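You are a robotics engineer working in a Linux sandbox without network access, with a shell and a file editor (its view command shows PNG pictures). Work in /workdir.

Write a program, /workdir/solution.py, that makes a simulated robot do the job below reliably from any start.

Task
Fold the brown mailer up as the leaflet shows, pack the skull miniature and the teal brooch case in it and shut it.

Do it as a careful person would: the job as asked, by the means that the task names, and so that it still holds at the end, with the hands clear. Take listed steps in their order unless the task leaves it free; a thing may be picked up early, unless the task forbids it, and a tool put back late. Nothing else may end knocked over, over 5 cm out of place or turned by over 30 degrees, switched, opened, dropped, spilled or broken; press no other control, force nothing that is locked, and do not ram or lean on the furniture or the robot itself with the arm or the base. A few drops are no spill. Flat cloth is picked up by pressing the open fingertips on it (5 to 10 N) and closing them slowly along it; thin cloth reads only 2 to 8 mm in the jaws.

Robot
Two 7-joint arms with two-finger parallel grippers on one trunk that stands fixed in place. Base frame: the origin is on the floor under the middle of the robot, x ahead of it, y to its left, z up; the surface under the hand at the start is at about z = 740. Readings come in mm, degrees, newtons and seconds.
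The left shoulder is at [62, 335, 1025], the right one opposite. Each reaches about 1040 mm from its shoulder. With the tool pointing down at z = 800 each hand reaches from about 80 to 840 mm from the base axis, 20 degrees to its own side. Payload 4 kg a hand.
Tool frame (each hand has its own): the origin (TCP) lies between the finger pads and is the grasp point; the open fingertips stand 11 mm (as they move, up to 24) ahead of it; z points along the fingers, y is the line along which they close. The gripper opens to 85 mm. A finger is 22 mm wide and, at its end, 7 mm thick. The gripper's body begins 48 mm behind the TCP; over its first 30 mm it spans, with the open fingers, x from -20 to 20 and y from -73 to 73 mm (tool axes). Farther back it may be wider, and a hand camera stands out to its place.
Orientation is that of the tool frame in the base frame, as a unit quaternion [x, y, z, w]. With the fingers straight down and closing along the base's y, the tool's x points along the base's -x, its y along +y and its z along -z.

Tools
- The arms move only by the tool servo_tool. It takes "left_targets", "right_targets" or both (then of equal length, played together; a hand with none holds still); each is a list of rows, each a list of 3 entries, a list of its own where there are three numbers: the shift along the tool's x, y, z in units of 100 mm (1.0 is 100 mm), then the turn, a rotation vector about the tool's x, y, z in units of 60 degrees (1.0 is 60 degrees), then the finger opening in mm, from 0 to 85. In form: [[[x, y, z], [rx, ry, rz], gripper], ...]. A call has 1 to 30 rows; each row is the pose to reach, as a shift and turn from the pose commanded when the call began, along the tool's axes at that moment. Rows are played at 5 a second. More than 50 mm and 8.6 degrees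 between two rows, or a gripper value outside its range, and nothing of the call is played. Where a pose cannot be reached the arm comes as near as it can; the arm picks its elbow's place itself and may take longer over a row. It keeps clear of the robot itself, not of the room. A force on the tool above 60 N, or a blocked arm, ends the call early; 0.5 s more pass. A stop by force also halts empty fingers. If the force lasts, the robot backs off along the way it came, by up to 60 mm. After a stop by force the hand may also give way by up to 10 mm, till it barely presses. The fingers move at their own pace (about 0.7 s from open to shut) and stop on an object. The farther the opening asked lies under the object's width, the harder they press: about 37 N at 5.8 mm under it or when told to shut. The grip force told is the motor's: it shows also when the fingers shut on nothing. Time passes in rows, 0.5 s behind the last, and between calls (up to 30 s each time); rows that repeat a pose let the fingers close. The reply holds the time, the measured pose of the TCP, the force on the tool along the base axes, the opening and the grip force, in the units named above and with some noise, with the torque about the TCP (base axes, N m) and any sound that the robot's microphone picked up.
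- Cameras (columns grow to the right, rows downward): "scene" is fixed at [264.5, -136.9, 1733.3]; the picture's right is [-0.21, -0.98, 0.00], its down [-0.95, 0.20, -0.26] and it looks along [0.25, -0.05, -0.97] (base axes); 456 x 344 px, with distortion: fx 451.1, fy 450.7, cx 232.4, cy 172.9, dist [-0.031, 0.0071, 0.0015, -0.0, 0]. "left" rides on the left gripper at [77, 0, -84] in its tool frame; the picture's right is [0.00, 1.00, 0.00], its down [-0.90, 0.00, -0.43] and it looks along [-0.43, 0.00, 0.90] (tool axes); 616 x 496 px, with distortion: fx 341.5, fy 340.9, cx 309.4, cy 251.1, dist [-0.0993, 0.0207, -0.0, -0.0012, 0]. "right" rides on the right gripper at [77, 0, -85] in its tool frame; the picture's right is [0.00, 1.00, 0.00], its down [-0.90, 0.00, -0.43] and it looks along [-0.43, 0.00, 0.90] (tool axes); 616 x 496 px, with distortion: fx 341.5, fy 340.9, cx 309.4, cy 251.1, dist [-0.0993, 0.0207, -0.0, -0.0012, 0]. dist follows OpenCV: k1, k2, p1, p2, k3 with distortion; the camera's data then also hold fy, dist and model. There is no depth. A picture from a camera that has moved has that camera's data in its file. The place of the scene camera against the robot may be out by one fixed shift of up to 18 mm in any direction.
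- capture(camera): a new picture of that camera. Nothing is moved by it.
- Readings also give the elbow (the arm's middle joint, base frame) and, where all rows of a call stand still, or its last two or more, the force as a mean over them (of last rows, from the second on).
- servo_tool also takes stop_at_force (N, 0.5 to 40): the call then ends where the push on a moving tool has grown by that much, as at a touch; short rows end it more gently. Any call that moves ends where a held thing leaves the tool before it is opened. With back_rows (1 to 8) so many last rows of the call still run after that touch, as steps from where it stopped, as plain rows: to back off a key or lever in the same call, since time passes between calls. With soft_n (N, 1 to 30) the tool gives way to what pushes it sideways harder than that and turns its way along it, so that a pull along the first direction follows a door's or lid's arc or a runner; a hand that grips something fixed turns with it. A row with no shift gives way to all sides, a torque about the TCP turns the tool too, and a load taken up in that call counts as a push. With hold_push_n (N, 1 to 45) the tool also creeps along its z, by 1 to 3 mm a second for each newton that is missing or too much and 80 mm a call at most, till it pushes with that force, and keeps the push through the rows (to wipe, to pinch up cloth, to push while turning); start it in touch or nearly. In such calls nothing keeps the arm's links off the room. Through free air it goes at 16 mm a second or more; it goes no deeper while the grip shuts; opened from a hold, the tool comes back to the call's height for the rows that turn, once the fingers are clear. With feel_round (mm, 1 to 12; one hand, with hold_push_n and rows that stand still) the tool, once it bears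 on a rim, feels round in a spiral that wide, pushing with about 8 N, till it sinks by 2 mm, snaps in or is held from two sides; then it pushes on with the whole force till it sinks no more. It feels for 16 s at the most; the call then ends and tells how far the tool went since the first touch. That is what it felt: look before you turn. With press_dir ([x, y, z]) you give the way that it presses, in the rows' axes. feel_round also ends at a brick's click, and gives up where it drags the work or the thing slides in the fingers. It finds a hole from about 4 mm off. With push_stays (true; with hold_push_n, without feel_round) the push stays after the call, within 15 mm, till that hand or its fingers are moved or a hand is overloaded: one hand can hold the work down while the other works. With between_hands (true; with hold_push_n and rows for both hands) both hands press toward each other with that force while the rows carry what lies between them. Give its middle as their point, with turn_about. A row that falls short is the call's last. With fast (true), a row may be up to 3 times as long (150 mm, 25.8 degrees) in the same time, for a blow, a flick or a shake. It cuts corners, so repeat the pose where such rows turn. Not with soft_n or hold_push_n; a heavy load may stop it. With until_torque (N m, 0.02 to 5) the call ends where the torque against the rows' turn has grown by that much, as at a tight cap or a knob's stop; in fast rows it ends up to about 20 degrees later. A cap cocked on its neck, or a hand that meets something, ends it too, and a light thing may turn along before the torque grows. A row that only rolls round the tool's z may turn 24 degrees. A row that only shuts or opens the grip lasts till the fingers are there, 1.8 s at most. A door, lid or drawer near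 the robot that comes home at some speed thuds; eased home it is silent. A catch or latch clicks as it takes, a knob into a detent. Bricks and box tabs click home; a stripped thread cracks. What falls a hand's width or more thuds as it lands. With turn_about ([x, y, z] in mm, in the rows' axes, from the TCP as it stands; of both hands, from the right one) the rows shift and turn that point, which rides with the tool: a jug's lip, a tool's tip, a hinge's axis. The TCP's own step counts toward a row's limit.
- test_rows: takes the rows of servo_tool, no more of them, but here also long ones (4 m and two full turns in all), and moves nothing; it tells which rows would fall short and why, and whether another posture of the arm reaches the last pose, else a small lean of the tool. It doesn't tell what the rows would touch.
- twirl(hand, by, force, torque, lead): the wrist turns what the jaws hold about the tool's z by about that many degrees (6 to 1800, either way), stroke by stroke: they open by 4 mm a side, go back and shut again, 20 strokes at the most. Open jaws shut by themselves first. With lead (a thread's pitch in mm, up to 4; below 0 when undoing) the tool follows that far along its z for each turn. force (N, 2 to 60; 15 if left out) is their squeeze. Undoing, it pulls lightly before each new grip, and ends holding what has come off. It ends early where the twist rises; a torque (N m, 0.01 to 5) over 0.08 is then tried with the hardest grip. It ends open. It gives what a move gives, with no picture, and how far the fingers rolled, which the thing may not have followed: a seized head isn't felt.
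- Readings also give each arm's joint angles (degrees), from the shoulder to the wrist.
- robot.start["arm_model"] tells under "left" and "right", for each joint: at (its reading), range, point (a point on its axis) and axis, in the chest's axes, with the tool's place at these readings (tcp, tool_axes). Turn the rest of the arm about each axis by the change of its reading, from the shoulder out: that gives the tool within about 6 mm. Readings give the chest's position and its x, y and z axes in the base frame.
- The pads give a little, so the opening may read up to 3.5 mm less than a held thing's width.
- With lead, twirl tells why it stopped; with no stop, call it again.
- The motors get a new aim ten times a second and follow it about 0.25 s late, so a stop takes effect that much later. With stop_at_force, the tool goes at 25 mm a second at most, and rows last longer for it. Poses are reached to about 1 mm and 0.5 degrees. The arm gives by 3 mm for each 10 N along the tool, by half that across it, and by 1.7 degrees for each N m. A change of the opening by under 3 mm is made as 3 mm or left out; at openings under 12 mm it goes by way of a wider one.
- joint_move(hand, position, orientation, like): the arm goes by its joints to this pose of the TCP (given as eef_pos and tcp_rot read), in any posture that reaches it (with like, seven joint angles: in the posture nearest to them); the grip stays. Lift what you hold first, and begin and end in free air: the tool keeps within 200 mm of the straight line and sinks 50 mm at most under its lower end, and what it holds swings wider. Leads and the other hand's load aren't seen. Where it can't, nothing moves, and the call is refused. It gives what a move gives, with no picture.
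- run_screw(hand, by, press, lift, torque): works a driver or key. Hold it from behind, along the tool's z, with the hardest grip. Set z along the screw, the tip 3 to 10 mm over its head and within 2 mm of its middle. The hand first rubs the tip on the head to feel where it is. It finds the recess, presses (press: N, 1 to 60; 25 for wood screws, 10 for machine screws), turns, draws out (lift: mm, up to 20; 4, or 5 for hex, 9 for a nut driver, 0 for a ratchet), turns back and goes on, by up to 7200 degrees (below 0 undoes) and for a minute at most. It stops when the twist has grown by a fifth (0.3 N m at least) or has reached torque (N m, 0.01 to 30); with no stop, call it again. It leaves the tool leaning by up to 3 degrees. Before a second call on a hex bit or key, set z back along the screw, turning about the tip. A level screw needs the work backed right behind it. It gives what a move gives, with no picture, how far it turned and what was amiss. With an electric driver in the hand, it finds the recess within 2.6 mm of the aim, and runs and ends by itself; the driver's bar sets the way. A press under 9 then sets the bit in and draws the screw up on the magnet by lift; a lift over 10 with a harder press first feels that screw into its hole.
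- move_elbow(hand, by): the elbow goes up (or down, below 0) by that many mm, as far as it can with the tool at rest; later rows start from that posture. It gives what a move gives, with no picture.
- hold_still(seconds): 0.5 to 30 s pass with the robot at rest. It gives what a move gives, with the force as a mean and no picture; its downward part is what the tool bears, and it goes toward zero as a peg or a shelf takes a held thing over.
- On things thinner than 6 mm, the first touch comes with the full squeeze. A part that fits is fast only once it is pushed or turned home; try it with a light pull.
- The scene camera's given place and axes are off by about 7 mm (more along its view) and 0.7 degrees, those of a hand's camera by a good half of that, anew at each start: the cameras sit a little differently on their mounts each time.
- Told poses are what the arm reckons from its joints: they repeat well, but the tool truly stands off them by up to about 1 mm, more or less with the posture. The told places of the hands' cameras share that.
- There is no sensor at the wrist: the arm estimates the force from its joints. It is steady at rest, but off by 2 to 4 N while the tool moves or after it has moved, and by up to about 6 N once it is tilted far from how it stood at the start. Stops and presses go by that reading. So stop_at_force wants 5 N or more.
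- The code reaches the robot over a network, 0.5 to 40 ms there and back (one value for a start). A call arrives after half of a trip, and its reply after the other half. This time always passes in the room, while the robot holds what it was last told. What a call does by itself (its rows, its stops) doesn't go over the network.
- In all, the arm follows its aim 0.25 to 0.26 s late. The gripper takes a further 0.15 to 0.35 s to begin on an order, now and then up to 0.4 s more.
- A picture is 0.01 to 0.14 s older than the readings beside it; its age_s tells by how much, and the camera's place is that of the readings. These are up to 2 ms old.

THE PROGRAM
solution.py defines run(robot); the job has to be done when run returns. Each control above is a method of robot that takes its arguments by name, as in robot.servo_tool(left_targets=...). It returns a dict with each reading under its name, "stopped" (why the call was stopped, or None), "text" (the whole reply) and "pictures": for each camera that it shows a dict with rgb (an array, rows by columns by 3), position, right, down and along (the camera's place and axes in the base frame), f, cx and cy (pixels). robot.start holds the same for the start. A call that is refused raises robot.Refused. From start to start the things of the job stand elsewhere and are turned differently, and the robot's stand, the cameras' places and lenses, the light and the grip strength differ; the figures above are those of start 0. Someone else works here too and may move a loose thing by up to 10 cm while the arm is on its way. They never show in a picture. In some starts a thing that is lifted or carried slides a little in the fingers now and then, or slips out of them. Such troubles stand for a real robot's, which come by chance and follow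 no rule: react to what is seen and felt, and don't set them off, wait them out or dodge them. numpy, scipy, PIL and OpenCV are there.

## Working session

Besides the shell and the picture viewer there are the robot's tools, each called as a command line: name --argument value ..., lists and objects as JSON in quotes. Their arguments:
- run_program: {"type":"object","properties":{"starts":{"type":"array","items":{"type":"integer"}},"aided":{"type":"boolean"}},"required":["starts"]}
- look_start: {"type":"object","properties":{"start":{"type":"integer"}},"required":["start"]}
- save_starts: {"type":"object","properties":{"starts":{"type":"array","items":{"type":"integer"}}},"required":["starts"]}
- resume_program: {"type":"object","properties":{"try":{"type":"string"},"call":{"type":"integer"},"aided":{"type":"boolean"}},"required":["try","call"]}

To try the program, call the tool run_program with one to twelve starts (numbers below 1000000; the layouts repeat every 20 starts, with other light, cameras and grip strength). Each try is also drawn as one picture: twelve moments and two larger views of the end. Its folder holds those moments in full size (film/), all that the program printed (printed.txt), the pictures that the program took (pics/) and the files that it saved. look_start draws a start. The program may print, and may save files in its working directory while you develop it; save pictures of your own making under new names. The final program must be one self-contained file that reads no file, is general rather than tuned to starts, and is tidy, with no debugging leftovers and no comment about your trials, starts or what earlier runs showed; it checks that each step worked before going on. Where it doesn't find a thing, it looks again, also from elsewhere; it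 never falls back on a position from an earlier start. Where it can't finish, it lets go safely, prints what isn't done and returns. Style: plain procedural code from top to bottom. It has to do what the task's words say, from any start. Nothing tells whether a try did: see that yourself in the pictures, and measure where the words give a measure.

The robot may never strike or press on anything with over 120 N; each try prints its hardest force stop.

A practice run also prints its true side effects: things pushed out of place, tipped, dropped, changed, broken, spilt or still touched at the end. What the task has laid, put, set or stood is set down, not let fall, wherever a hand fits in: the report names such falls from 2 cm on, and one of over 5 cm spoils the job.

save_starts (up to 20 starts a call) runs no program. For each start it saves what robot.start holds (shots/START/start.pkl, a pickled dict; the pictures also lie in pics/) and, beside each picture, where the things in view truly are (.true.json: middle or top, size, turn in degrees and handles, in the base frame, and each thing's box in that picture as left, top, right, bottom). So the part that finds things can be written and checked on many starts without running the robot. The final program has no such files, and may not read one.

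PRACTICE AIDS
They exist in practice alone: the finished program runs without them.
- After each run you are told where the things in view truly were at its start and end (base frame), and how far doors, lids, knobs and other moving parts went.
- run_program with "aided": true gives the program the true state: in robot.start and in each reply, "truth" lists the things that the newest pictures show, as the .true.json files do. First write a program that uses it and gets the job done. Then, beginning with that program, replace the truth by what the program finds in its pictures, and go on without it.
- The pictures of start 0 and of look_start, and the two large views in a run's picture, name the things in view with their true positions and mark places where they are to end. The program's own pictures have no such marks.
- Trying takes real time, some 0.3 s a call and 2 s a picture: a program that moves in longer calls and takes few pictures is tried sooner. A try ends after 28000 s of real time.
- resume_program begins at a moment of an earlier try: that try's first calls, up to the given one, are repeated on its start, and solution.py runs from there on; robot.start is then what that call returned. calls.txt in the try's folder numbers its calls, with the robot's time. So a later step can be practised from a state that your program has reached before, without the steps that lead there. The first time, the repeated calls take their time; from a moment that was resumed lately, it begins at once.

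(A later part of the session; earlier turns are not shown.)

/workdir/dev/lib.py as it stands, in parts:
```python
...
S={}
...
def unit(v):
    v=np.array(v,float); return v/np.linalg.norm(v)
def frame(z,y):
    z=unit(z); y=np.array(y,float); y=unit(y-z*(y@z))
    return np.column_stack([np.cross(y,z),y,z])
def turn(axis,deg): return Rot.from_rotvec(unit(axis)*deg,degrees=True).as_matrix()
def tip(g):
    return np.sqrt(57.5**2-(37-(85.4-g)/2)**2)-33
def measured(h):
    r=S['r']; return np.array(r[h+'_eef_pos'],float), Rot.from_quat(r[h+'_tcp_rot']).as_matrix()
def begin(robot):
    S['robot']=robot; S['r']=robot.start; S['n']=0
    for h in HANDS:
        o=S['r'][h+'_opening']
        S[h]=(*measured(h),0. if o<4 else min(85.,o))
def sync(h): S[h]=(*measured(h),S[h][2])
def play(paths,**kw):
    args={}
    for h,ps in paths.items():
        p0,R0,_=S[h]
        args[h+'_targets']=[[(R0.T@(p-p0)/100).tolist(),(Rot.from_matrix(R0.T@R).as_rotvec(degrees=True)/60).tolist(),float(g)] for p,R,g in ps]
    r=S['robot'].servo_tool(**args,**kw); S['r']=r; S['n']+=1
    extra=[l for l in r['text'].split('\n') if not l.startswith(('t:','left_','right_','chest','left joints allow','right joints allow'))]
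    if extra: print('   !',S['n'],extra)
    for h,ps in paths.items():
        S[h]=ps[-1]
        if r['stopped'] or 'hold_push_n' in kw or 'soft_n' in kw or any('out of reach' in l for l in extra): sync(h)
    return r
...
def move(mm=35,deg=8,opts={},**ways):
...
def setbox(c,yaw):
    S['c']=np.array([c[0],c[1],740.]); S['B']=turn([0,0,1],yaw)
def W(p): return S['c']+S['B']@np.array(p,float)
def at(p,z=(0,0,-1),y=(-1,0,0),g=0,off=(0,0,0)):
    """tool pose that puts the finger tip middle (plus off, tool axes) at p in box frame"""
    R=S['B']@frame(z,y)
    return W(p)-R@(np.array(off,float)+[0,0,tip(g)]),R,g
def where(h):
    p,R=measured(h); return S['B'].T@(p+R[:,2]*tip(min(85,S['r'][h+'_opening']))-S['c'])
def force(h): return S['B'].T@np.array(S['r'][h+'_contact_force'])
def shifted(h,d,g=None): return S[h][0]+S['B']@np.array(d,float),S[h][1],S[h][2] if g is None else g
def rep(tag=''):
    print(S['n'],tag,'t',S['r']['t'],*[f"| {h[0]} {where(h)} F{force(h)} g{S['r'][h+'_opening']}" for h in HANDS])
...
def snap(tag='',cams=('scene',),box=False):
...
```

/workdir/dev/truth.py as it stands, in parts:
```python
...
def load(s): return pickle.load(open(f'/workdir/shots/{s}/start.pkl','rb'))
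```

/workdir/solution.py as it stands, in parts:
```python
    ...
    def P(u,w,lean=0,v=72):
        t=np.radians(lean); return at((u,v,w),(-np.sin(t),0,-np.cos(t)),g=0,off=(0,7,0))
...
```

View /workdir/view/o.png

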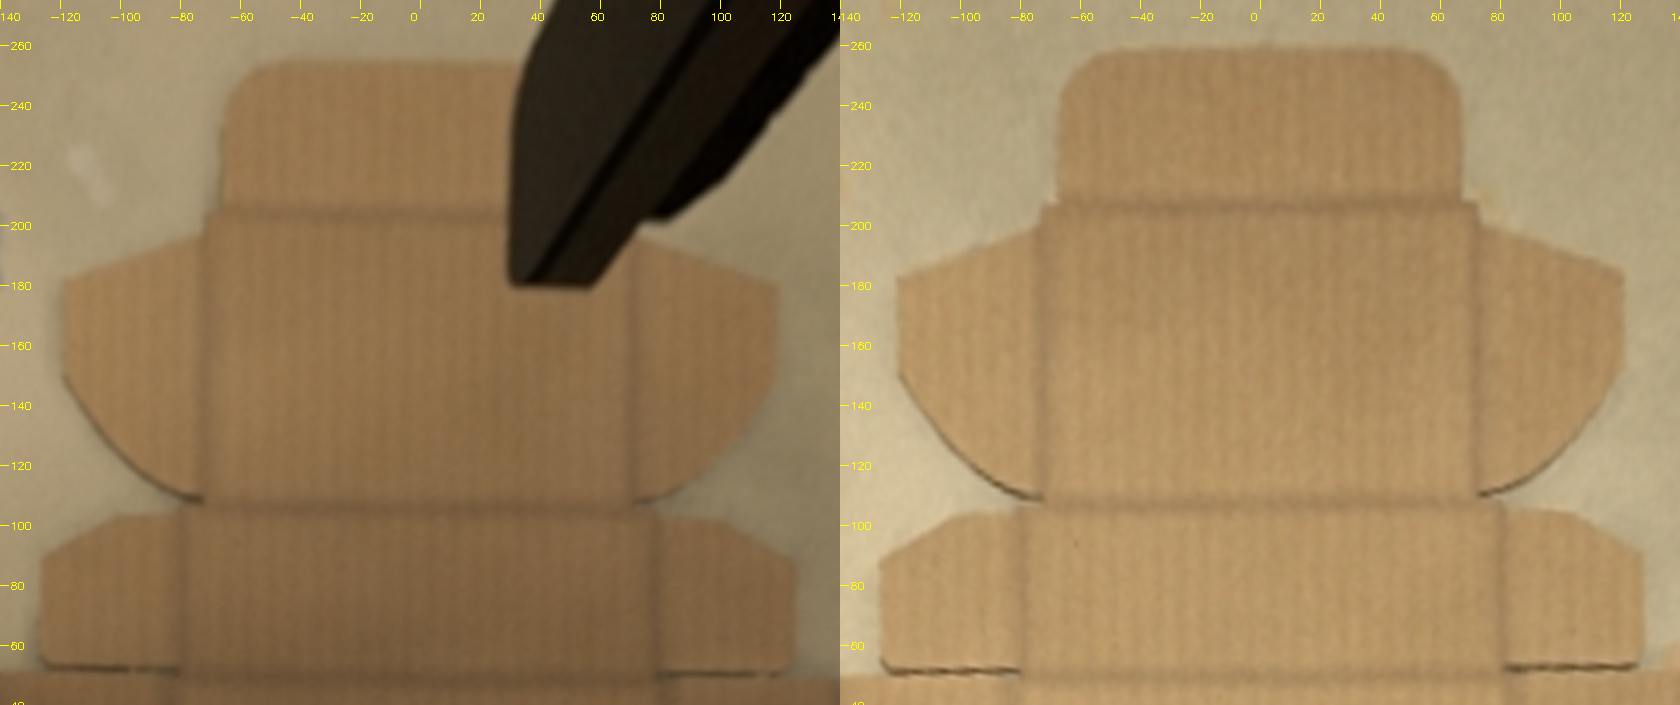

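```bash
cd /workdir; cat > dev/model.py <<'E'
import numpy as np, cv2, pickle
from scipy.spatial.transform import Rotation as Rot
from lib import turn, frame, tip, unit
TH=2.8
def mir(p): return [(-u,v) for u,v in p][::-1]
def sym(p): return p+mir(p)
EAR=[(80,54),(123,54),(125.5,57),(125.5,90),(102,106),(80,106)]
WING=[(71.5,111),(80,112.5),(90,117.5),(100,125.5),(110,138),(120,154),(120,185),(71.5,201.5)]
PAN={'floor':(None,None,None,sym([(83.2,-51.5),(83.2,51.5)])),
 'FW':('floor',(0,-51.5),(-1,0),sym([(80,-108.7),(80,-51.5)])),
 'BW':('floor',(0,51.5),(1,0),sym([(80,51.5),(80,109.5)])),
 'L':('BW',(0,109.5),(1,0),sym([(71.5,109.5),(71.5,208.9)])),
 'TF':('L',(0,208.9),(1,0),sym([(67,208.9),(67,240),(61,254),(47,260)]))}
for s,n in((1,'R'),(-1,'L')):
    f=(lambda p:p) if s>0 else mir
    PAN[n+'FE']=('FW',(80*s,0),(0,-s),f([(u,-v) for u,v in EAR][::-1]))
    PAN[n+'BE']=('BW',(80*s,0),(0,-s),f(EAR))
    PAN[n+'LW']=('L',(71.5*s,0),(0,-s),f(WING))
    PAN[n+'OW']=('floor',(83.2*s,0),(0,-s),f([(83.2,-52.5),(141.3,-52.5),(141.3,52.5),(83.2,52.5)]))
    PAN[n+'WT']=(n+'OW',(141.3*s,0),(0,-s),f([(141.3,-48.5),(148.2,-48.5),(148.2,48.5),(141.3,48.5)]))
    PAN[n+'IW']=(n+'WT',(148.2*s,0),(0,-s),f([(148.2,-48),(202.2,-45),(202.2,45),(148.2,48)]))
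def panel_poses(ang):
    T={}
    for n,(par,piv,ax,poly) in PAN.items():
        if par is None: T[n]=(np.eye(3),np.array([0,0,TH/2])); continue
        R0,t0=T[par]; R=turn([ax[0],ax[1],0],ang.get(n,0)+1e-9); p=np.array([*piv,0.])
        T[n]=(R0@R,t0+R0@(p-R@p))
    return T
def hull_pts(poly,hx,d=3):
    poly=np.array(poly,float); o=[]
    for a,b in zip(poly,np.roll(poly,-1,0)):
        for f in np.linspace(0,1,max(2,int(np.linalg.norm(b-a)/d)+1)):
            for x in np.linspace(-hx,hx,max(2,int(2*hx/d/1.3)+1)): o.append([x,*(a+(b-a)*f)])
    return np.array(o)
def bar(a,b,r):
    a=np.array(a,float);b=np.array(b,float);t=unit(b-a)*r;n=np.array([t[1],-t[0]])
    return [a-t,a+n,b+n,b+t,b-n,a-n]
def cyl(r,z0,z1,d=8):
    return np.array([[r*np.cos(t),r*np.sin(t),z] for t in np.linspace(0,6.283,int(6.283*r/d)) for z in np.linspace(z0,z1,int(abs(z1-z0)/d)+2)])
_G={}
def gripper(g):
    g=round(g)
    if g in _G: return _G[g]
    t=tip(g); y=g/2; P={}
    th=(85-g)/85*0.8; dr=np.array([30.6+31.5*np.cos(th)+3.76*np.sin(th),-83.5+31.5*np.sin(th)-3.76*np.cos(th)])
    one={'pad':hull_pts([(y,t),(y+7.5,t),(y+7.5,t-37.5),(y,t-37.5)],11,2),
     'fol':hull_pts([(y+7.5,t-6),(y+13,t-22),(y+20,t-38),(y+32,t-48),(y+32,t-56),(y+2,t-50),(y+2,t-37)],12),
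     'link':np.vstack([hull_pts(bar((y+25.5,t-51),dr,7),11,4),hull_pts(bar((13.2,-77.5),(y+7.5,t-44.5),6),19.5,4),hull_pts(bar((30.6,-83.5),dr,7),11,4)])}
    for k,v in one.items(): P[k+'+']=v; P[k+'-']=v*[1,-1,1]
    P['palm']=hull_pts([(-15,-48),(15,-48),(38,-78),(-38,-78)],20,4)
    P['base']=cyl(38,-78,-150,5)
    c=hull_pts([(-14,0),(14,0),(14,-28),(-14,-28)],14,5)@turn([0,1,0],-25.5).T+[77,0,-84]
    P['cam']=np.vstack([c,hull_pts([(-8,-105),(8,-105),(8,-112),(-8,-112)],20,5)+[55,0,0]])
    P['wrist']=np.vstack([cyl(46,-150,-350),hull_pts([(-48,-150),(48,-150),(48,-190),(-48,-190)],22,8)+[58,0,0]])
    _G[g]=P; return P
def sdf2(poly,q):
    poly=np.array(poly,float); d=np.full(len(q),1e9); ins=np.ones(len(q),bool)
    for a,b in zip(poly,np.roll(poly,-1,0)):
        e=b-a; w=q-a; t=np.clip(w@e/(e@e),0,1); d=np.minimum(d,np.linalg.norm(w-t[:,None]*e,axis=1)); ins&=(e[0]*w[:,1]-e[1]*w[:,0])>=-1e-6
    return np.where(ins,-d,d)
def clearance(pose,ang,lim=6,other=None):
    """pose in box frame -> list of (dist, gripper part, panel)"""
    p,R,g=pose; T=panel_poses(ang); out=[]
    for k,pts in gripper(g).items():
        X=pts@R.T+p
        if X[:,2].min()<lim: out.append((round(X[:,2].min(),1),k,'table'))
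        for n,(Rp,tp) in T.items():
            q=(X-tp)@Rp; m=np.abs(q[:,2])<lim+TH
            if not m.any(): continue
            q=q[m]; d2=sdf2(PAN[n][3],q[:,:2]); dz=np.abs(q[:,2])-TH/2
            d=np.hypot(np.maximum(d2,0),np.maximum(dz,0))+np.minimum(np.maximum(d2,dz),0)
            if d.min()<lim: out.append((round(d.min(),1),k,n))
    if other is not None:
        from scipy.spatial import cKDTree
        A=np.vstack(list(gripper(g).values()))@R.T+p; B=np.vstack(list(gripper(other[2]).values()))@other[1].T+other[0]
        d=cKDTree(A).query(B)[0].min()
        if d<40: out.append((round(d,1),'hand','hand'))
    return sorted(out)
def show(cl):
    best={}
    for d,k,n in cl: best.setdefault((k[:-1] if k[-1] in'+-' and k[:3]!='pad' else k,n),d)
    return ' '.join(f'{k}/{n}:{d:g}' for (k,n),d in best.items())
def draw(poses,ang,views=((20,30),(90,10),(0,89)),sc=1.1,size=(420,380),ctr=(0,0,70)):
    T=panel_poses(ang); ims=[]
    for az,el in views:
        V=turn([1,0,0],el-90)@turn([0,0,1],-az); im=np.full((size[1],size[0],3),255,np.uint8); items=[]
        pr=lambda X:((X-ctr)@V.T)
        px=lambda Y:np.c_[size[0]/2+Y[:,0]*sc,size[1]/2-Y[:,1]*sc].astype(np.int32)
        for n,(Rp,tp) in T.items():
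            Y=pr(np.c_[np.array(PAN[n][3]),np.zeros(len(PAN[n][3]))]@Rp.T+tp); cv2.polylines(im,[px(Y)],True,(30,90,160),1,cv2.LINE_AA)
        for (p,R,g),col in zip(poses,((0,130,0),(160,0,0))):
            for k,pts in gripper(g).items():
                cv2.polylines(im,[cv2.convexHull(px(pr(pts@R.T+p)))],True,(0,0,255) if k[:3]=='pad' else col,1,cv2.LINE_AA)
        ims.append(im)
    return np.hstack(ims)
# ---- arm
AM=pickle.load(open('/workdir/shots/0/start.pkl','rb'))['arm_model']
def fk(h,q):
    m=AM[h]; R=np.eye(3); t=np.zeros(3); ax=[];pt=[]
    for i in range(7):
        a=np.array(m['axis'][i]);p=np.array(m['point'][i]); ax.append(R@a); pt.append(R@p+t)
        Ri=Rot.from_rotvec(unit(a)*np.radians(q[i]-m['at'][i])).as_matrix(); t=t+R@(p-Ri@p); R=R@Ri
    o=np.array([0,0,1024.8])
    return R@m['tcp']+t+o, R@np.array(m['tool_axes']).T, np.array(ax), np.array(pt)+o
def ik(h,p,R,q,n=30,pull=None):
    q=np.array(q,float); rg=np.array(AM[h]['range'])
    for it in range(n):
        p0,R0,ax,pt=fk(h,q); e=np.r_[(p-p0)/300,Rot.from_matrix(R@R0.T).as_rotvec()]
        if np.linalg.norm(e)<1e-3 and pull is None: break
        J=np.vstack([np.cross(ax,p0-pt).T/300,ax.T]); w=np.ones(7)
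        for _ in range(3):
            Jw=J*w; Ji=Jw.T@np.linalg.inv(Jw@Jw.T+1e-3*np.eye(6)); dq=np.degrees(Ji@e)
            if pull is not None and it<n-5: dq=dq+(np.eye(7)-Ji@Jw)@(w*pull(q))
            dq*=min(1,15/max(1e-9,np.abs(dq).max())); bad=((q+dq<rg[:,0])|(q+dq>rg[:,1]))&(w>0)
            if not bad.any(): break
            w[bad]=0
        q=np.clip(q+dq,rg[:,0],rg[:,1])
    p0,R0,ax,pt=fk(h,q)
    return q,np.linalg.norm(p-p0)+np.degrees(Rot.from_matrix(R@R0.T).magnitude()),pt[3]
def postures(h,p,R,n=40,seed=0):
    """IK solutions near joint3=0 for both wrist flips"""
    rs=np.random.RandomState(seed); out={}
    pull=lambda q:np.array([0,0,-0.3*q[2],0,0,0,0])
    for i in range(n):
        q=np.array([rs.uniform(-30,40),45,0,80,rs.uniform(-170,170),rs.uniform(-100,100),rs.uniform(-170,170)])
        q,e,el=ik(h,p,R,q,50,pull)
        if e<1 and q[1]>0:
            k=(q[5]>0,q[4]>0 and abs(q[4])>120,q[6]>0 and abs(q[6])>120)
            if k not in out or abs(q[2])<abs(out[k][0][2]): out[k]=(q,el)
    return list(out.values())
E
cat > dev/t1.py <<'E'
from model import *
from lib import *
print(fk('left',[11.3,43.6,-18.7,77.0,1.8,82.0,152.0])[0], fk('right',[-42.8,17.0,-34.4,88.8,-170.4,-76.9,7.7])[0])
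setbox([495,50],-90)
def wingpose(a,wa,cam,g=0):
    T=panel_poses({'BW':a,'LLW':wa}); Rp,tp=T['LLW']
    R=frame(Rp@[1,0,0],Rp@[0,0,cam]); p=Rp@[-98,168,0]+tp-R[:,2]*tip(g)
    return p,R,g
for cam in(1,-1):
    p,R,g=wingpose(0,45,cam); print('cam dir',S['B']@R[:,0])
    for q,el in postures('left',W(p),S['B']@R,15):
        print(' start',q,el)
        for a,wa in [(10,45),(20,40),(40,30),(60,25),(90,10),(110,0),(130,-10),(150,-20),(170,-25)]:
            p,R,g=wingpose(a,wa,cam); q,e,el=ik('left',W(p),S['B']@R,q)
            if a in(40,90,130,170): print('   ',a,q,round(e,1),el,show(clearance((p,R,g),{'BW':a,'LLW':wa})))
E
cd dev; python3 t1.py
```

```text
[452.3 123.8 899.9] [ 450.1 -449.3 1050.3]
cam dir [1. 0. 0.]
 start [ -4.5  63.5   0.   70.  -52.   63.5  36.1] [ 435.   364.8 1212.4]
    40 [-28.5  61.8 -24.6 100.  -75.8  47.7 108. ] 0.0 [ 382.   511.7 1225.7] pad+/LLW:-1.4 pad-/LLW:-1.4 fol/LLW:3.3
    90 [-40.1  76.8 -31.5  99.5 -62.1  64.6 161.6] 0.1 [ 368.8  598.1 1123.9] pad+/LLW:-1.4 pad-/LLW:-1.4 fol/LLW:3.3
    130 [-46.8  84.3 -49.3  93.1 -24.1  59.9 173.6] 0.0 [ 340.9  639.9 1071.3] pad+/LLW:-1.4 pad-/LLW:-1.4 fol/LLW:3.3
    170 [-56.5  91.1 -66.5 108.6  21.4  37.2 173.2] 0.0 [ 284.9  685.8 1022.3] pad+/LLW:-1.4 pad-/LLW:-1.4 fol/LLW:3.3
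 start [  -4.5   63.5    0.    69.9  128.   -63.5 -144. ] [ 435.1  364.6 1212.3]
    40 [-28.5  61.8 -24.5  99.8 104.3 -47.8 -72.1] 0.0 [ 382.1  511.4 1225.8] pad+/LLW:-1.4 pad-/LLW:-1.4 fol/LLW:3.3
    90 [-40.   76.8 -31.5  99.3 118.  -64.6 -18.6] 0.1 [ 369.   597.9 1124. ] pad+/LLW:-1.4 pad-/LLW:-1.4 fol/LLW:3.3
    130 [-38.5  76.5 -33.5  93.3 139.3 -68.2   7.5] 0.2 [ 375.5  589.3 1126.4] pad+/LLW:-1.4 pad-/LLW:-1.4 fol/LLW:3.3
    170 [-43.4  72.3 -39.7 108.9 148.  -40.8  42.3] 0.0 [ 345.7  609.3 1156.8] pad+/LLW:-1.4 pad-/LLW:-1.4 fol/LLW:3.3
 start [ -28.8   79.1  -60.7   68.6 -161.7  -51.7  173.8] [ 417.1  535.8 1109.8]
    40 [ -51.5  108.1  -96.4   99.1 -109.8  -39.4  174. ] 0.0 [300.7 652.2 900.4] pad+/LLW:-1.4 pad-/LLW:-1.4 fol/LLW:3.3
    90 [-49.6  85.3 -48.1  99.1 -45.6  50.8 150. ] 0.0 [ 326.   653.7 1063.8] pad+/LLW:-1.4 pad-/LLW:-1.4 fol/LLW:3.3
    130 [-47.3  84.9 -50.3  93.1 -22.8  59.5 172.5] 0.2 [ 338.5  642.7 1066.9] pad+/LLW:-1.4 pad-/LLW:-1.4 fol/LLW:3.3
    170 [-56.6  91.6 -67.1 108.6  22.6  37.5 172.1] 0.0 [ 283.6  686.5 1018.6] pad+/LLW:-1.4 pad-/LLW:-1.4 fol/LLW:3.3
cam dir [-1. -0. -0.]
 start [ -4.5  63.5   0.   69.9 128.  -63.5  36. ] [ 435.1  364.5 1212.3]
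    40 [-28.5  61.8 -24.5  99.9 104.3 -47.8 107.9] 0.0 [ 382.1  511.4 1225.9] pad+/LLW:-1.4 pad-/LLW:-1.4 fol/LLW:3.3
    90 [-40.1  76.8 -31.5  99.3 118.  -64.6 161.4] 0.1 [ 368.9  597.9 1124. ] pad+/LLW:-1.4 pad-/LLW:-1.4 fol/LLW:3.3
    130 [-46.7  84.3 -49.4  93.  155.9 -60.  173.5] 0.0 [ 341.   639.8 1071.5] pad+/LLW:-1.4 pad-/LLW:-1.4 fol/LLW:3.3
    170 [-43.1  67.7 -55.8 110.8 170.9 -32.1 173.5] 74.9 [ 337.   600.8 1189.2] pad+/LLW:-1.4 pad-/LLW:-1.4 fol/LLW:3.3
 start [-28.5  78.6 -59.5  68.6  16.7  51.5 174.9] [ 417.4  533.8 1113.3]
    40 [-51.6 107.2 -95.2  99.   68.7  38.2 175. ] 0.0 [301.2 654.2 906.8] pad+/LLW:-1.4 pad-/LLW:-1.4 fol/LLW:3.3
    90 [-49.5  85.3 -48.   99.  134.3 -50.9 149.9] 0.0 [ 326.3  653.4 1064.3] pad+/LLW:-1.4 pad-/LLW:-1.4 fol/LLW:3.3
    130 [-47.2  84.9 -50.3  93.  157.1 -59.6 172.4] 0.2 [ 338.8  642.4 1067.3] pad+/LLW:-1.4 pad-/LLW:-1.4 fol/LLW:3.3
    170 [-43.5  68.1 -56.4 111.  172.1 -31.9 172.4] 74.7 [ 336.1  603.3 1186.6] pad+/LLW:-1.4 pad-/LLW:-1.4 fol/LLW:3.3
 start [  -4.5   63.5   -0.    70.   -52.    63.4 -143.9] [ 435.   365.  1212.4]
    40 [-28.6  61.9 -24.7 100.  -75.7  47.6 -72. ] 0.0 [ 381.9  512.  1225.6] pad+/LLW:-1.4 pad-/LLW:-1.4 fol/LLW:3.3
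    90 [-40.1  76.9 -31.5  99.5 -62.   64.5 -18.5] 0.1 [ 368.6  598.4 1123.7] pad+/LLW:-1.4 pad-/LLW:-1.4 fol/LLW:3.3
    130 [-38.6  76.6 -33.5  93.4 -40.6  68.1   7.5] 0.2 [ 375.1  589.9 1126. ] pad+/LLW:-1.4 pad-/LLW:-1.4 fol/LLW:3.3
    170 [-43.5  72.4 -39.8 109.1 -31.8  40.7  42.3] 0.0 [ 345.3  610.1 1156.1] pad+/LLW:-1.4 pad-/LLW:-1.4 fol/LLW:3.3
 start [ -27.    76.1  -54.    68.7 -171.   -50.7   -0.4] [ 419.2  521.7 1131.2]
    40 [ -50.4   88.7  -73.    99.1 -159.4  -20.5   32.1] 0.0 [ 320.2  660.5 1040.3] pad+/LLW:-1.4 pad-/LLW:-1.4 fol/LLW:3.3
    90 [ -60.6  121.5  -93.8   98.7 -141.5  -45.6   79.1] 0.2 [227.1 651.4 810.3] pad+/LLW:-1.4 pad-/LLW:-1.4 fol/LLW:3.3
    130 [ -54.8  123.5 -103.2   92.8 -134.5  -69.7  113.6] 0.1 [253.5 627.  797.7] pad+/LLW:-1.4 pad-/LLW:-1.4 fol/LLW:3.3
    170 [ -58.5  122.8 -101.7  108.6 -112.5  -67.9  133.4] 0.2 [235.6 640.9 801.9] pad+/LLW:-1.4 pad-/LLW:-1.4 fol/LLW:3.3
```

```bash
cd /workdir; cat >> dev/lib.py <<'E'
def jmove(h,pose,like=None):
    p,R,g=pose
    kw={} if like is None else dict(like=[float(x) for x in like])
    r=S['robot'].joint_move(hand=h,position=p.tolist(),orientation=Rot.from_matrix(R).as_quat().tolist(),**kw)
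    S['r']=r; S['n']+=1; S[h]=(p,R,S[h][2])
    extra=[l for l in r['text'].split('\n') if not l.startswith(('t:','left_','right_','chest','left joints allow','right joints allow'))]
    if extra: print('   !J',S['n'],extra)
    if np.linalg.norm(measured(h)[0]-p)>3: print('   J off',measured(h)[0]-p); sync(h)
def jq(h): print('    ',h,np.array(S['r'][h+'_joint angles']).round(0),S['r'][h+'_elbow'])
def hold(h,p,z,y,g,n=15):
    move(**{h:[at(np.array(p)+[0,0,35],z,y,g),at(np.array(p)+[0,0,9],z,y,g)]})
    move(mm=2,**{h:[at(np.array(p)+[0,0,-5],z,y,g)]},opts=dict(stop_at_force=6))
    move(**{h:[S[h]]*6},opts=dict(hold_push_n=n,push_stays=True,press_dir=(S[h][1].T@[0,0,-1.]).tolist()))
def wpose(p,R,g): return W(p),S['B']@R,g
E
sed -i "s/if extra: print('   !',S\['n'\],extra)/extra=[l for l in extra if 'changed by as much' not in l]\n    if extra: print('   !',S['n'],[l[:230] for l in extra])/" dev/lib.py
cat > solution.py <<'E'
import sys; sys.path.insert(0,'/workdir/dev')
from lib import *
from model import panel_poses
def run(robot):
    begin(robot); setbox([530,126],-93)
    zr=(-0.25,0.15,-1)
    hold('right',(55,150,0),zr,(-1,0,0),0); rep('hold'); jq('right')
    def P(u,w,lean=8,g=60):
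        t=np.radians(lean); return at((u,169,w),(np.sin(t),0,-np.cos(t)),(-1,0,0),g=g,off=(0,g/2,0))
    def A(r,a,lean=8): return P(-71.5-r*np.cos(np.radians(a)),1.2+r*np.sin(np.radians(a)),lean)
    p,R,g=P(-128,120); jmove('left',(p,R,g),[-4,55,0,70,-10,63,-170]); jq('left')
    p,R,g=P(-128,120,40); jmove('left',(p,R,g),[-4,55,0,70,-50,63,-150]); jq('left')
    move(left=[P(-128,10)]); jq('left'); rep()
    move(mm=2,left=[P(-128,-6)],opts=dict(stop_at_force=6)); rep('touch')
    move(mm=1,left=[shifted('left',(16,0,-0.3))],opts=dict(stop_at_force=6)); rep('edge')
    snap()
E
```

```text
(no output)
```

run_program --starts '[2]' --aided true

```text
start 2: the program ran to its end; ended at 33 s after 9 calls; force stops 0; side effects: art mailer lid is still touched; art mailer left dust is still touched; picture: runs/008_start2/film.png
truly, at the start (base frame, mm): brown mailer middle [530.0, 126.0, 741.0], turned -93.0 degrees; skull miniature middle [478.0, -167.0, 748.0], turned -86.0 degrees; brown mailer inside top [534.0, 126.0, 743.0], turned -93.0 degrees; teal brooch case middle [535.0, -252.0, 748.0], turned -50.0 degrees; brown mailer left outer wall middle [537.0, 238.0, 741.0], turned to -0.0 degrees (shut 90.0, open 0.0); brown mailer left front ear middle [457.0, 233.0, 741.0], turned to -0.0 degrees (shut 90.0, open 0.0); brown mailer front wall middle [450.0, 131.0, 741.0], turned to 0.0 degrees (shut 90.0, open 0.0); brown mailer left wall top middle [539.0, 271.0, 741.0], turned to -0.0 degrees (shut 90.0, open 0.0); brown mailer left back ear middle [615.0, 224.0, 741.0], turned to 0.0 degrees (shut 90.0, open 0.0); brown mailer back wall middle [611.0, 121.0, 741.0], turned to -0.0 degrees (shut 90.0, open 0.0); brown mailer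 left inner wall middle [541.0, 302.0, 741.0], turned to -0.0 degrees (shut 90.0, open 0.0); brown mailer right front ear middle [445.0, 28.0, 741.0], turned to -0.0 degrees (shut 90.0, open 0.0); brown mailer right outer wall middle [524.0, 14.0, 741.0], turned to -0.0 degrees (shut 90.0, open 0.0); brown mailer right back ear middle [603.0, 19.0, 741.0], turned to 0.0 degrees (shut 90.0, open 0.0); brown mailer left lid wing middle [695.0, 209.0, 741.0], turned to 0.0 degrees (shut 90.0, open 0.0); brown mailer lid middle [689.0, 117.0, 741.0], turned to -0.0 degrees (shut 90.0, open 0.0)
truly, at the end (base frame, mm): brown mailer middle [531.0, 126.0, 742.0], turned -93.0 degrees; skull miniature middle [478.0, -167.0, 748.0], turned -86.0 degrees; brown mailer inside top [535.0, 126.0, 743.0], turned -93.0 degrees; teal brooch case middle [535.0, -252.0, 748.0], turned -50.0 degrees; brown mailer left lid wing middle [696.0, 210.0, 742.0], turned to 0.0 degrees (shut 90.0, open 0.0); brown mailer right lid wing middle [685.0, 24.0, 742.0], turned to 0.2 degrees (shut 90.0, open 0.0); brown mailer lid middle [690.0, 117.0, 741.0], turned to 0.1 degrees (shut 90.0, open 0.0); brown mailer right back ear middle [604.0, 19.0, 742.0], turned to 0.2 degrees (shut 90.0, open 0.0); brown mailer left back ear middle [616.0, 224.0, 742.0], turned to 0.0 degrees (shut 90.0, open 0.0); brown mailer back wall middle [611.0, 122.0, 741.0], turned to -0.0 degrees (shut 90.0, open 0.0); brown mailer tuck flap middle [765.0, 113.0, 742.0], turned to 0.1 degrees (shut 90.0, open 0.0); brown mailer right outer wall middle [524.0, 14.0, 742.0], turned to 0.0 degrees (shut 90.0, open 0.0); brown mailer left outer wall middle [537.0, 239.0, 742.0], turned to -0.0 degrees (shut 90.0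, open 0.0); brown mailer right wall top middle [523.0, -18.0, 742.0], turned to -0.0 degrees (shut 90.0, open 0.0); brown mailer left wall top middle [539.0, 271.0, 742.0], turned to -0.0 degrees (shut 90.0, open 0.0); brown mailer left inner wall middle [541.0, 302.0, 742.0], turned to -0.0 degrees (shut 90.0, open 0.0)
truly, parts that move: brown mailer left outer wall turns from 90 (shut) to 0 (open) degrees: -0 at the start, -0 to -0 on the way, -0 at the end; brown mailer left front ear turns from 90 (shut) to 0 (open) degrees: -0 at the start, -0 to -0 on the way, -0 at the end; brown mailer front wall turns from 90 (shut) to 0 (open) degrees: 0 at the start, 0 to 0 on the way, 0 at the end; brown mailer left wall top turns from 90 (shut) to 0 (open) degrees: -0 at the start, -0 to -0 on the way, -0 at the end; brown mailer left back ear turns from 90 (shut) to 0 (open) degrees: 0 at the start, 0 to 0 on the way, 0 at the end; brown mailer back wall turns from 90 (shut) to 0 (open) degrees: -0 at the start, -0 to -0 on the way, -0 at the end; brown mailer left inner wall turns from 90 (shut) to 0 (open) degrees: -0 at the start, -0 to -0 on the way, -0 at the end; brown mailer right front ear turns from 90 (shut) to 0 (open) degrees: -0 at the start, -0 to -0 on the way, 0 at the end
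3 hold t 7.4 | l [-52.1 -20.4 282.8] F[ 0.4 -1.3  0.4] g85.2 | r [ 55.2 150.5   4.2] F[ 2.7 -4.3 15. ] g0.0
     right [ 14.  69. -40.  56.  39.  51. 130.] [439.9, -239.9, 1182.0]
     left [  15.   56.   24.   50.  -28.   78. -172.] [399.0, 248.1, 1259.9]
     left [  -7.   60.    7.   49.  -45.   85. -157.] [422.0, 377.1, 1232.9]
     left [  14.   62.   21.   57.  -30.   66. -168.] [423.8, 243.0, 1218.1]
6  t 27.5 | l [-98.1 168.2  14.1] F[-0.9 -0.4  0.8] g60.8 | r [ 54.9 150.8   4.2] F[ 2.5 -4.  15.1] g0.0
7 touch t 29.7 | l [-97.9 168.4   4.6] F[ 0.5 -0.8  1.5] g60.8 | r [ 54.8 150.8   4.2] F[ 2.7 -4.  15.1] g0.0
8 edge t 32.8 | l [-89.4 168.5   4.6] F[-2.6  0.4  0.1] g60.8 | r [ 54.8 150.9   4.2] F[ 2.6 -3.9 15.1] g0.0
9 SNAP  ([531.0, 126.0, 742.0], -93.0, 0)
```

```bash
cd /workdir; cat > solution.py <<'E'
import sys; sys.path.insert(0,'/workdir/dev')
from lib import *
from model import panel_poses
def run(robot):
    begin(robot); setbox([530.6,126],-93)
    def P(u,w,lean=8,g=60):
        t=np.radians(lean); return at((u,168.5,w),(np.sin(t),0,-np.cos(t)),(-1,0,0),g=g,off=(0,g/2,0))
    def A(r,a,lean=8,g=60): return P(-71.5-r*np.cos(np.radians(a)),1.2+r*np.sin(np.radians(a)),lean,g)
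    move(mm=1,left=[P(-117.3,0.3)]); rep('in')
    move(mm=2.5,left=[A(45.8,a) for a in range(3,61,3)]); rep('lift'); snap()
    move(mm=5,left=[A(58,60),A(62,30,25,45),A(58,8,45,30)]); rep('free'); snap(); jq('left')
    def wingpose(a,wa,g=0,la=0,r=26,n=0):
        Rp,tp=panel_poses({'BW':a,'LLW':wa,'L':la})['LLW']
        R=frame(Rp@[1,0,0],Rp@[0,0,-1]); p=Rp@[-71.5-r,168,n]+tp-R[:,2]*tip(g)
        return wpose(p,R,g)
    move(mm=5,left=[wingpose(0,45,30,r=30,n=6)]); rep('around')
    move(mm=5,left=[wingpose(0,45,30,r=20,n=6),wingpose(0,45,0,r=20),wingpose(0,45,0,r=20)]); rep('pinched'); snap()
    move(right=[shifted('right',(0,0,40))])
    hold('right',(165,0,0),(-0.2,0,-1),(-1,0,0),50); rep('hold'); jq('right')
    path=[(10,45),(20,40),(40,30),(60,25),(90,10),(110,0),(130,-10),(150,-20),(165,-25),(172,-25)]
    A_=np.array(path)
    prev=0
    for stop in (40,90,130,160,170):
        move(mm=10,left=[wingpose(a,np.interp(a,*A_.T),r=20) for a in range(prev+2,stop+1,4 if stop<170 else 2)]+[wingpose(stop,np.interp(stop,*A_.T),r=20)]); rep(f'fold {stop}'); jq('left'); snap(); prev=stop
    move(mm=10,left=[wingpose(a,-25,r=20) for a in range(166,89,-4)]); rep('back'); snap()
    move(left=[wingpose(90,-25,40,r=20)]*3+[wingpose(90,-25,40,r=80)]); rep('free'); snap()
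E
```

```text
(no output)
```

resume_program --try "008_start2" --call 9 --aided true

```text
start 2: the program ran to its end; ended at 73 s after 26 calls; force stops 0; side effects: art mailer right inner is still touched; picture: runs/009_start2/film.png
truly, at the start (base frame, mm): brown mailer middle [530.0, 126.0, 741.0], turned -93.0 degrees; skull miniature middle [478.0, -167.0, 748.0], turned -86.0 degrees; brown mailer inside top [534.0, 126.0, 743.0], turned -93.0 degrees; teal brooch case middle [535.0, -252.0, 748.0], turned -50.0 degrees; brown mailer left outer wall middle [537.0, 238.0, 741.0], turned to -0.0 degrees (shut 90.0, open 0.0); brown mailer left front ear middle [457.0, 233.0, 741.0], turned to -0.0 degrees (shut 90.0, open 0.0); brown mailer front wall middle [450.0, 131.0, 741.0], turned to 0.0 degrees (shut 90.0, open 0.0); brown mailer left wall top middle [539.0, 271.0, 741.0], turned to -0.0 degrees (shut 90.0, open 0.0); brown mailer left back ear middle [615.0, 224.0, 741.0], turned to 0.0 degrees (shut 90.0, open 0.0); brown mailer back wall middle [611.0, 121.0, 741.0], turned to -0.0 degrees (shut 90.0, open 0.0); brown mailer left inner wall middle [541.0, 302.0, 741.0], turned to -0.0 degrees (shut 90.0, open 0.0); brown mailer right front ear middle [445.0, 28.0, 741.0], turned to -0.0 degrees (shut 90.0, open 0.0); brown mailer right outer wall middle [524.0, 14.0, 741.0], turned to -0.0 degrees (shut 90.0, open 0.0); brown mailer right back ear middle [603.0, 19.0, 741.0], turned to 0.0 degrees (shut 90.0, open 0.0); brown mailer left lid wing middle [695.0, 209.0, 741.0], turned to 0.0 degrees (shut 90.0, open 0.0); brown mailer lid middle [689.0, 117.0, 741.0], turned to -0.0 degrees (shut 90.0, open 0.0)
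truly, at the end (base frame, mm): brown mailer middle [533.0, 133.0, 742.0], turned -94.0 degrees; skull miniature middle [478.0, -167.0, 748.0], turned -86.0 degrees; brown mailer inside top [537.0, 133.0, 743.0], turned -94.0 degrees; brown mailer right inner wall middle [522.0, -43.0, 741.0], turned to 0.5 degrees (shut 90.0, open 0.0); brown mailer right wall top middle [524.0, -11.0, 741.0], turned to -0.4 degrees (shut 90.0, open 0.0); brown mailer right outer wall middle [526.0, 21.0, 741.0], turned to -0.0 degrees (shut 90.0, open 0.0); brown mailer right back ear middle [606.0, 26.0, 742.0], turned to 0.2 degrees (shut 90.0, open 0.0); brown mailer right front ear middle [448.0, 36.0, 742.0], turned to 0.0 degrees (shut 90.0, open 0.0); brown mailer left back ear middle [619.0, 230.0, 742.0], turned to 0.0 degrees (shut 90.0, open 0.0); brown mailer left outer wall middle [541.0, 245.0, 742.0], turned to 0.0 degrees (shut 90.0, open 0.0); brown mailer left wall top middle [543.0, 278.0, 742.0], turned to -0.0 degrees (shut 90.0, open 0.0); brown mailer left inner wall middle [545.0, 309.0, 742.0], turned to -0.0 degrees (shut 90.0, open 0.0); brown mailer left lid wing middle [699.0, 216.0, 742.0], turned to 0.0 degrees (shut 90.0, open 0.0); brown mailer back wall middle [614.0, 128.0, 742.0], turned to -0.0 degrees (shut 90.0, open 0.0); brown mailer right lid wing middle [687.0, 30.0, 742.0], turned to 0.2 degrees (shut 90.0, open 0.0); brown mailer left front ear middle [461.0, 240.0, 742.0], turned to 0.0 degrees (shut 90.0, open 0.0)
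truly, parts that move: brown mailer left outer wall turns from 90 (shut) to 0 (open) degrees: -0 at the start, -0 to -0 on the way, 0 at the end; brown mailer left front ear turns from 90 (shut) to 0 (open) degrees: -0 at the start, -0 to -0 on the way, 0 at the end; brown mailer front wall turns from 90 (shut) to 0 (open) degrees: 0 at the start, 0 to 0 on the way, 0 at the end; brown mailer left wall top turns from 90 (shut) to 0 (open) degrees: -0 at the start, -0 to -0 on the way, -0 at the end; brown mailer left back ear turns from 90 (shut) to 0 (open) degrees: 0 at the start, 0 to 0 on the way, 0 at the end; brown mailer back wall turns from 90 (shut) to 0 (open) degrees: -0 at the start, -0.1 to -0 on the way, -0 at the end; brown mailer left inner wall turns from 90 (shut) to 0 (open) degrees: -0 at the start, -0 to -0 on the way, -0 at the end; brown mailer right front ear turns from 90 (shut) to 0 (open) degrees: -0 at the start, -0 to -0 on the way, 0 at the end
 | r [ 54.6 150.7   4.6] F[ 2.1 -3.5 14.8] g0.0
7 pinched t 46.3 | l [-85.1 168.2  15.3] F[ 1.  -0.5  2.3] g0.0 | r [ 54.5 150.7   4.6] F[ 2.3 -3.2 15.1] g0.0
8 SNAP  ([531.0, 127.0, 742.0], -93.0, 0) 
12 hold t 51.7 | l [-85.3 168.5  15.3] F[-0.7 -0.9  0.8] g0.0 | r [168.9   1.8  -1.5] F[ 4.  -2.3 13.9] g53.2
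     right [  3.  56. -40.  92.  38.  39. 121.] [405.0, -318.0, 1265.0]
13 fold 40 t 54.5 | l [-88.7 135.4  83.6] F[-0.5 -1.1  0.7] g0.0 | r [168.5   1.8  -1.6] F[ 3.2 -2.4 15.2] g53.2
     left [-28.  65. -17.  83. -64.  61. -85.] [392.9, 514.1, 1203.0]
14 SNAP  ([533.0, 133.0, 742.0], -94.0, 0) 
15 fold 90 t 57.8 | l [-92.1  49.1 117.5] F[ 1.8 -1.2 -0.1] g0.0 | r [168.4   1.8  -1.7] F[ 2.8 -2.4 15.1] g53.2
     left [-40.  78. -28.  82. -54.  77. -32.] [370.0, 601.1, 1112.0]
16 SNAP  ([533.0, 133.0, 742.0], -94.0, 0) 
17 fold 130 t 60.5 | l [-92.  -19.7  93.1] F[ 0.  -0.5  1.9] g0.0 | r [168.3   1.9  -1.7] F[ 3. -2. 15.] g53.2
     left [-39.  80. -32.  76. -34.  84.  -1.] [376.1, 596.1, 1104.2]
18 SNAP  ([533.0, 133.0, 742.0], -94.0, 0) 
19 fold 160 t 62.9 | l [-90.3 -54.6  48.4] F[ 1.6 -0.8  2. ] g0.0 | r [168.3   1.9  -1.7] F[ 2.9 -2.2 14.9] g53.2
     left [-43.  74. -36.  88. -23.  66.  25.] [352.0, 608.0, 1145.8]
20 SNAP  ([533.0, 133.0, 742.0], -94.0, 0) 
21 fold 170 t 64.6 | l [-90.2 -61.3  29.9] F[ 1.2 -1.   1.6] g0.0 | r [168.3   1.9  -1.7] F[ 2.8 -2.2 15.1] g53.2
     left [-46.  74. -38.  93. -21.  58.  34.] [336.8, 623.1, 1144.0]
22 SNAP  ([533.0, 133.0, 742.0], -94.0, 0) 
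   ! 23 ['left hand out of reach, approached as far as the arm can: row 20 (row 20: joint 6 at its end (1 is at the shoulder); short by 8.0 mm and 4.0 degrees)', 'the left forearm leant on something, up to 71 N', 'hardest press of base, trunk or arm so far: 71 N', 'stops so far: 1', 'stopped in row 20 (left hand): the arm was blocked (forearm on something outside); the commanded pose is now the measured one']
23 back t 70.3 | l [-90.4  43.  137.9] F[ 1.5 -0.4  1.3] g0.0 | r [168.2   1.9  -1.7] F[ 2.6 -1.9 14.6] g53.2
24 SNAP  ([533.0, 133.0, 742.0], -94.0, 0) 
   ! 25 ['the left forearm leant on something, up to 82 N', 'hardest press of base, trunk or arm so far: 81 N', 'stops so far: 2', 'stopped in row 1 (left hand): the arm was blocked (forearm on something outside); the commanded pose is now the measured one']
25 free t 72.6 | l [-90.6  48.1 143.5] F[ 0.5 -0.2  0.3] g40.0 | r [168.    1.9  -1.8] F[ 2.5 -2.5 17.5] g53.6
26 SNAP  ([533.0, 133.0, 742.0], -94.0, 0)
```

```bash
cd /workdir; head -9 runs/009_start2/printed.txt | cut -c1-200
```

```text
1 in t 33.7 | l [-89.1 168.1   4.7] F[-3.4 -2.   1.8] g61.2 | r [ 54.7 150.5   4.6] F[ 2.4 -3.8 14.9] g0.0
2 lift t 38.5 | l [-64.2 168.9  45. ] F[-0.9 -0.3 -0.2] g60.8 | r [ 54.7 150.6   4.6] F[ 2.5 -3.6 15.1] g0.0
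3 SNAP  ([531.0, 127.0, 742.0], -93.0, 0) 
4 free t 42.8 | l [-118.   168.5   18.8] F[ 0.5 -0.2  0.5] g29.6 | r [ 54.7 150.6   4.6] F[ 2.3 -3.3 14.9] g0.0
5 SNAP  ([531.0, 127.0, 742.0], -93.0, 0) 
     left [ -11.   72.    4.   48.  -48.   80. -147.] [453.1, 411.1, 1152.0]
6 around t 44.7 | l [-87.7 168.   26.5] F[-1.4 -2.1 -0.8] g29.6 | r [ 54.6 150.7   4.6] F[ 2.1 -3.5 14.8] g0.0
7 pinched t 46.3 | l [-85.1 168.2  15.3] F[ 1.  -0.5  2.3] g0.0 | r [ 54.5 150.7   4.6] F[ 2.3 -3.2 15.1] g0.0
8 SNAP  ([531.0, 127.0, 742.0], -93.0, 0) 
```

View /workdir/runs/009_start2/film.png

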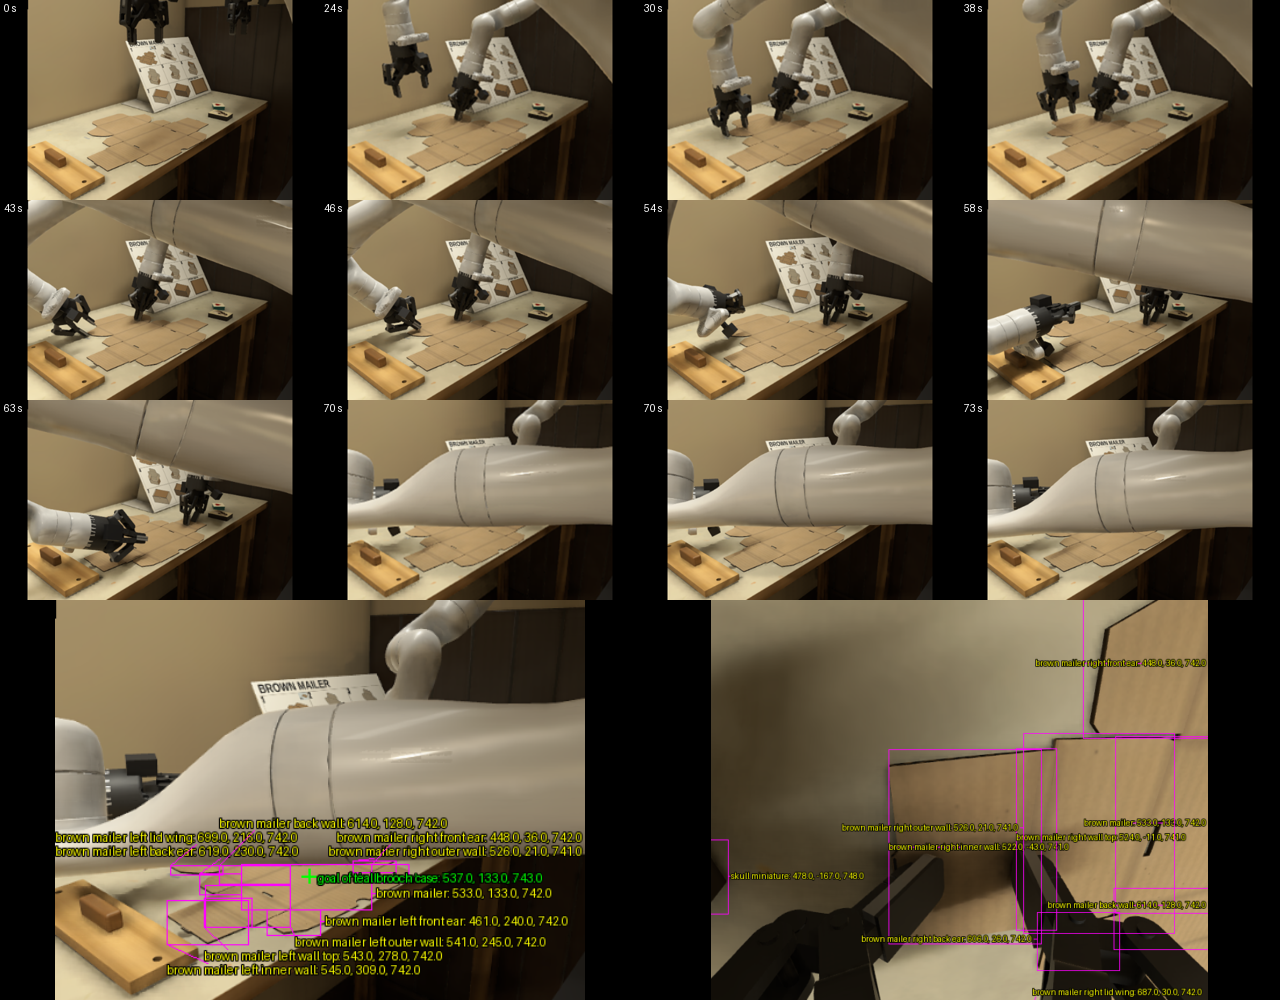

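```bash
cd /workdir; cat > solution.py <<'E'
import sys; sys.path.insert(0,'/workdir/dev')
from lib import *
def run(robot):
    begin(robot); setbox([530.6,126],-93)
    move(left=[shifted('left',(-15,0,30),60)]); move(left=[shifted('left',(0,0,0),0)]*3)
    for pen,lean,dz in [(2,0,0),(3,0,0),(4,0,0),(3,0,-1),(3,0,0.8),(3,4,0),(3,-4,0),(3,8,0),(6,0,0)]:
        t=np.radians(lean)
        P=lambda u,w:at((u,168.5,w),(np.sin(t),0,-np.cos(t)),(-1,0,0),g=0,off=(0,-7,0))
        move(left=[P(-130,8)])
        move(mm=2,left=[P(-130,-6)],opts=dict(stop_at_force=6)); z0=where('left')[2]
        move(mm=1,left=[shifted('left',(18,0,dz-0.3))],opts=dict(stop_at_force=6)); e=where('left')
        p0=S['left']
        A=lambda a:(p0[0]+S['B']@[pen+48.5*(1-np.cos(np.radians(a))),0,48.5*np.sin(np.radians(a))+(dz-0.3 if a==0 else 0)],p0[1],0)
        move(left=[A(0)]*2); f0=force('left'); w0=where('left')
        move(mm=1.5,left=[A(a) for a in range(2,15,2)])
        print(pen,lean,dz,'z0 %.1f'%z0,'edge',e,'in',w0,f0,'up',where('left'),force('left'),end=' '); snap()
        move(left=[shifted('left',(-12,0,0))])
E
```

```text
(no output)
```

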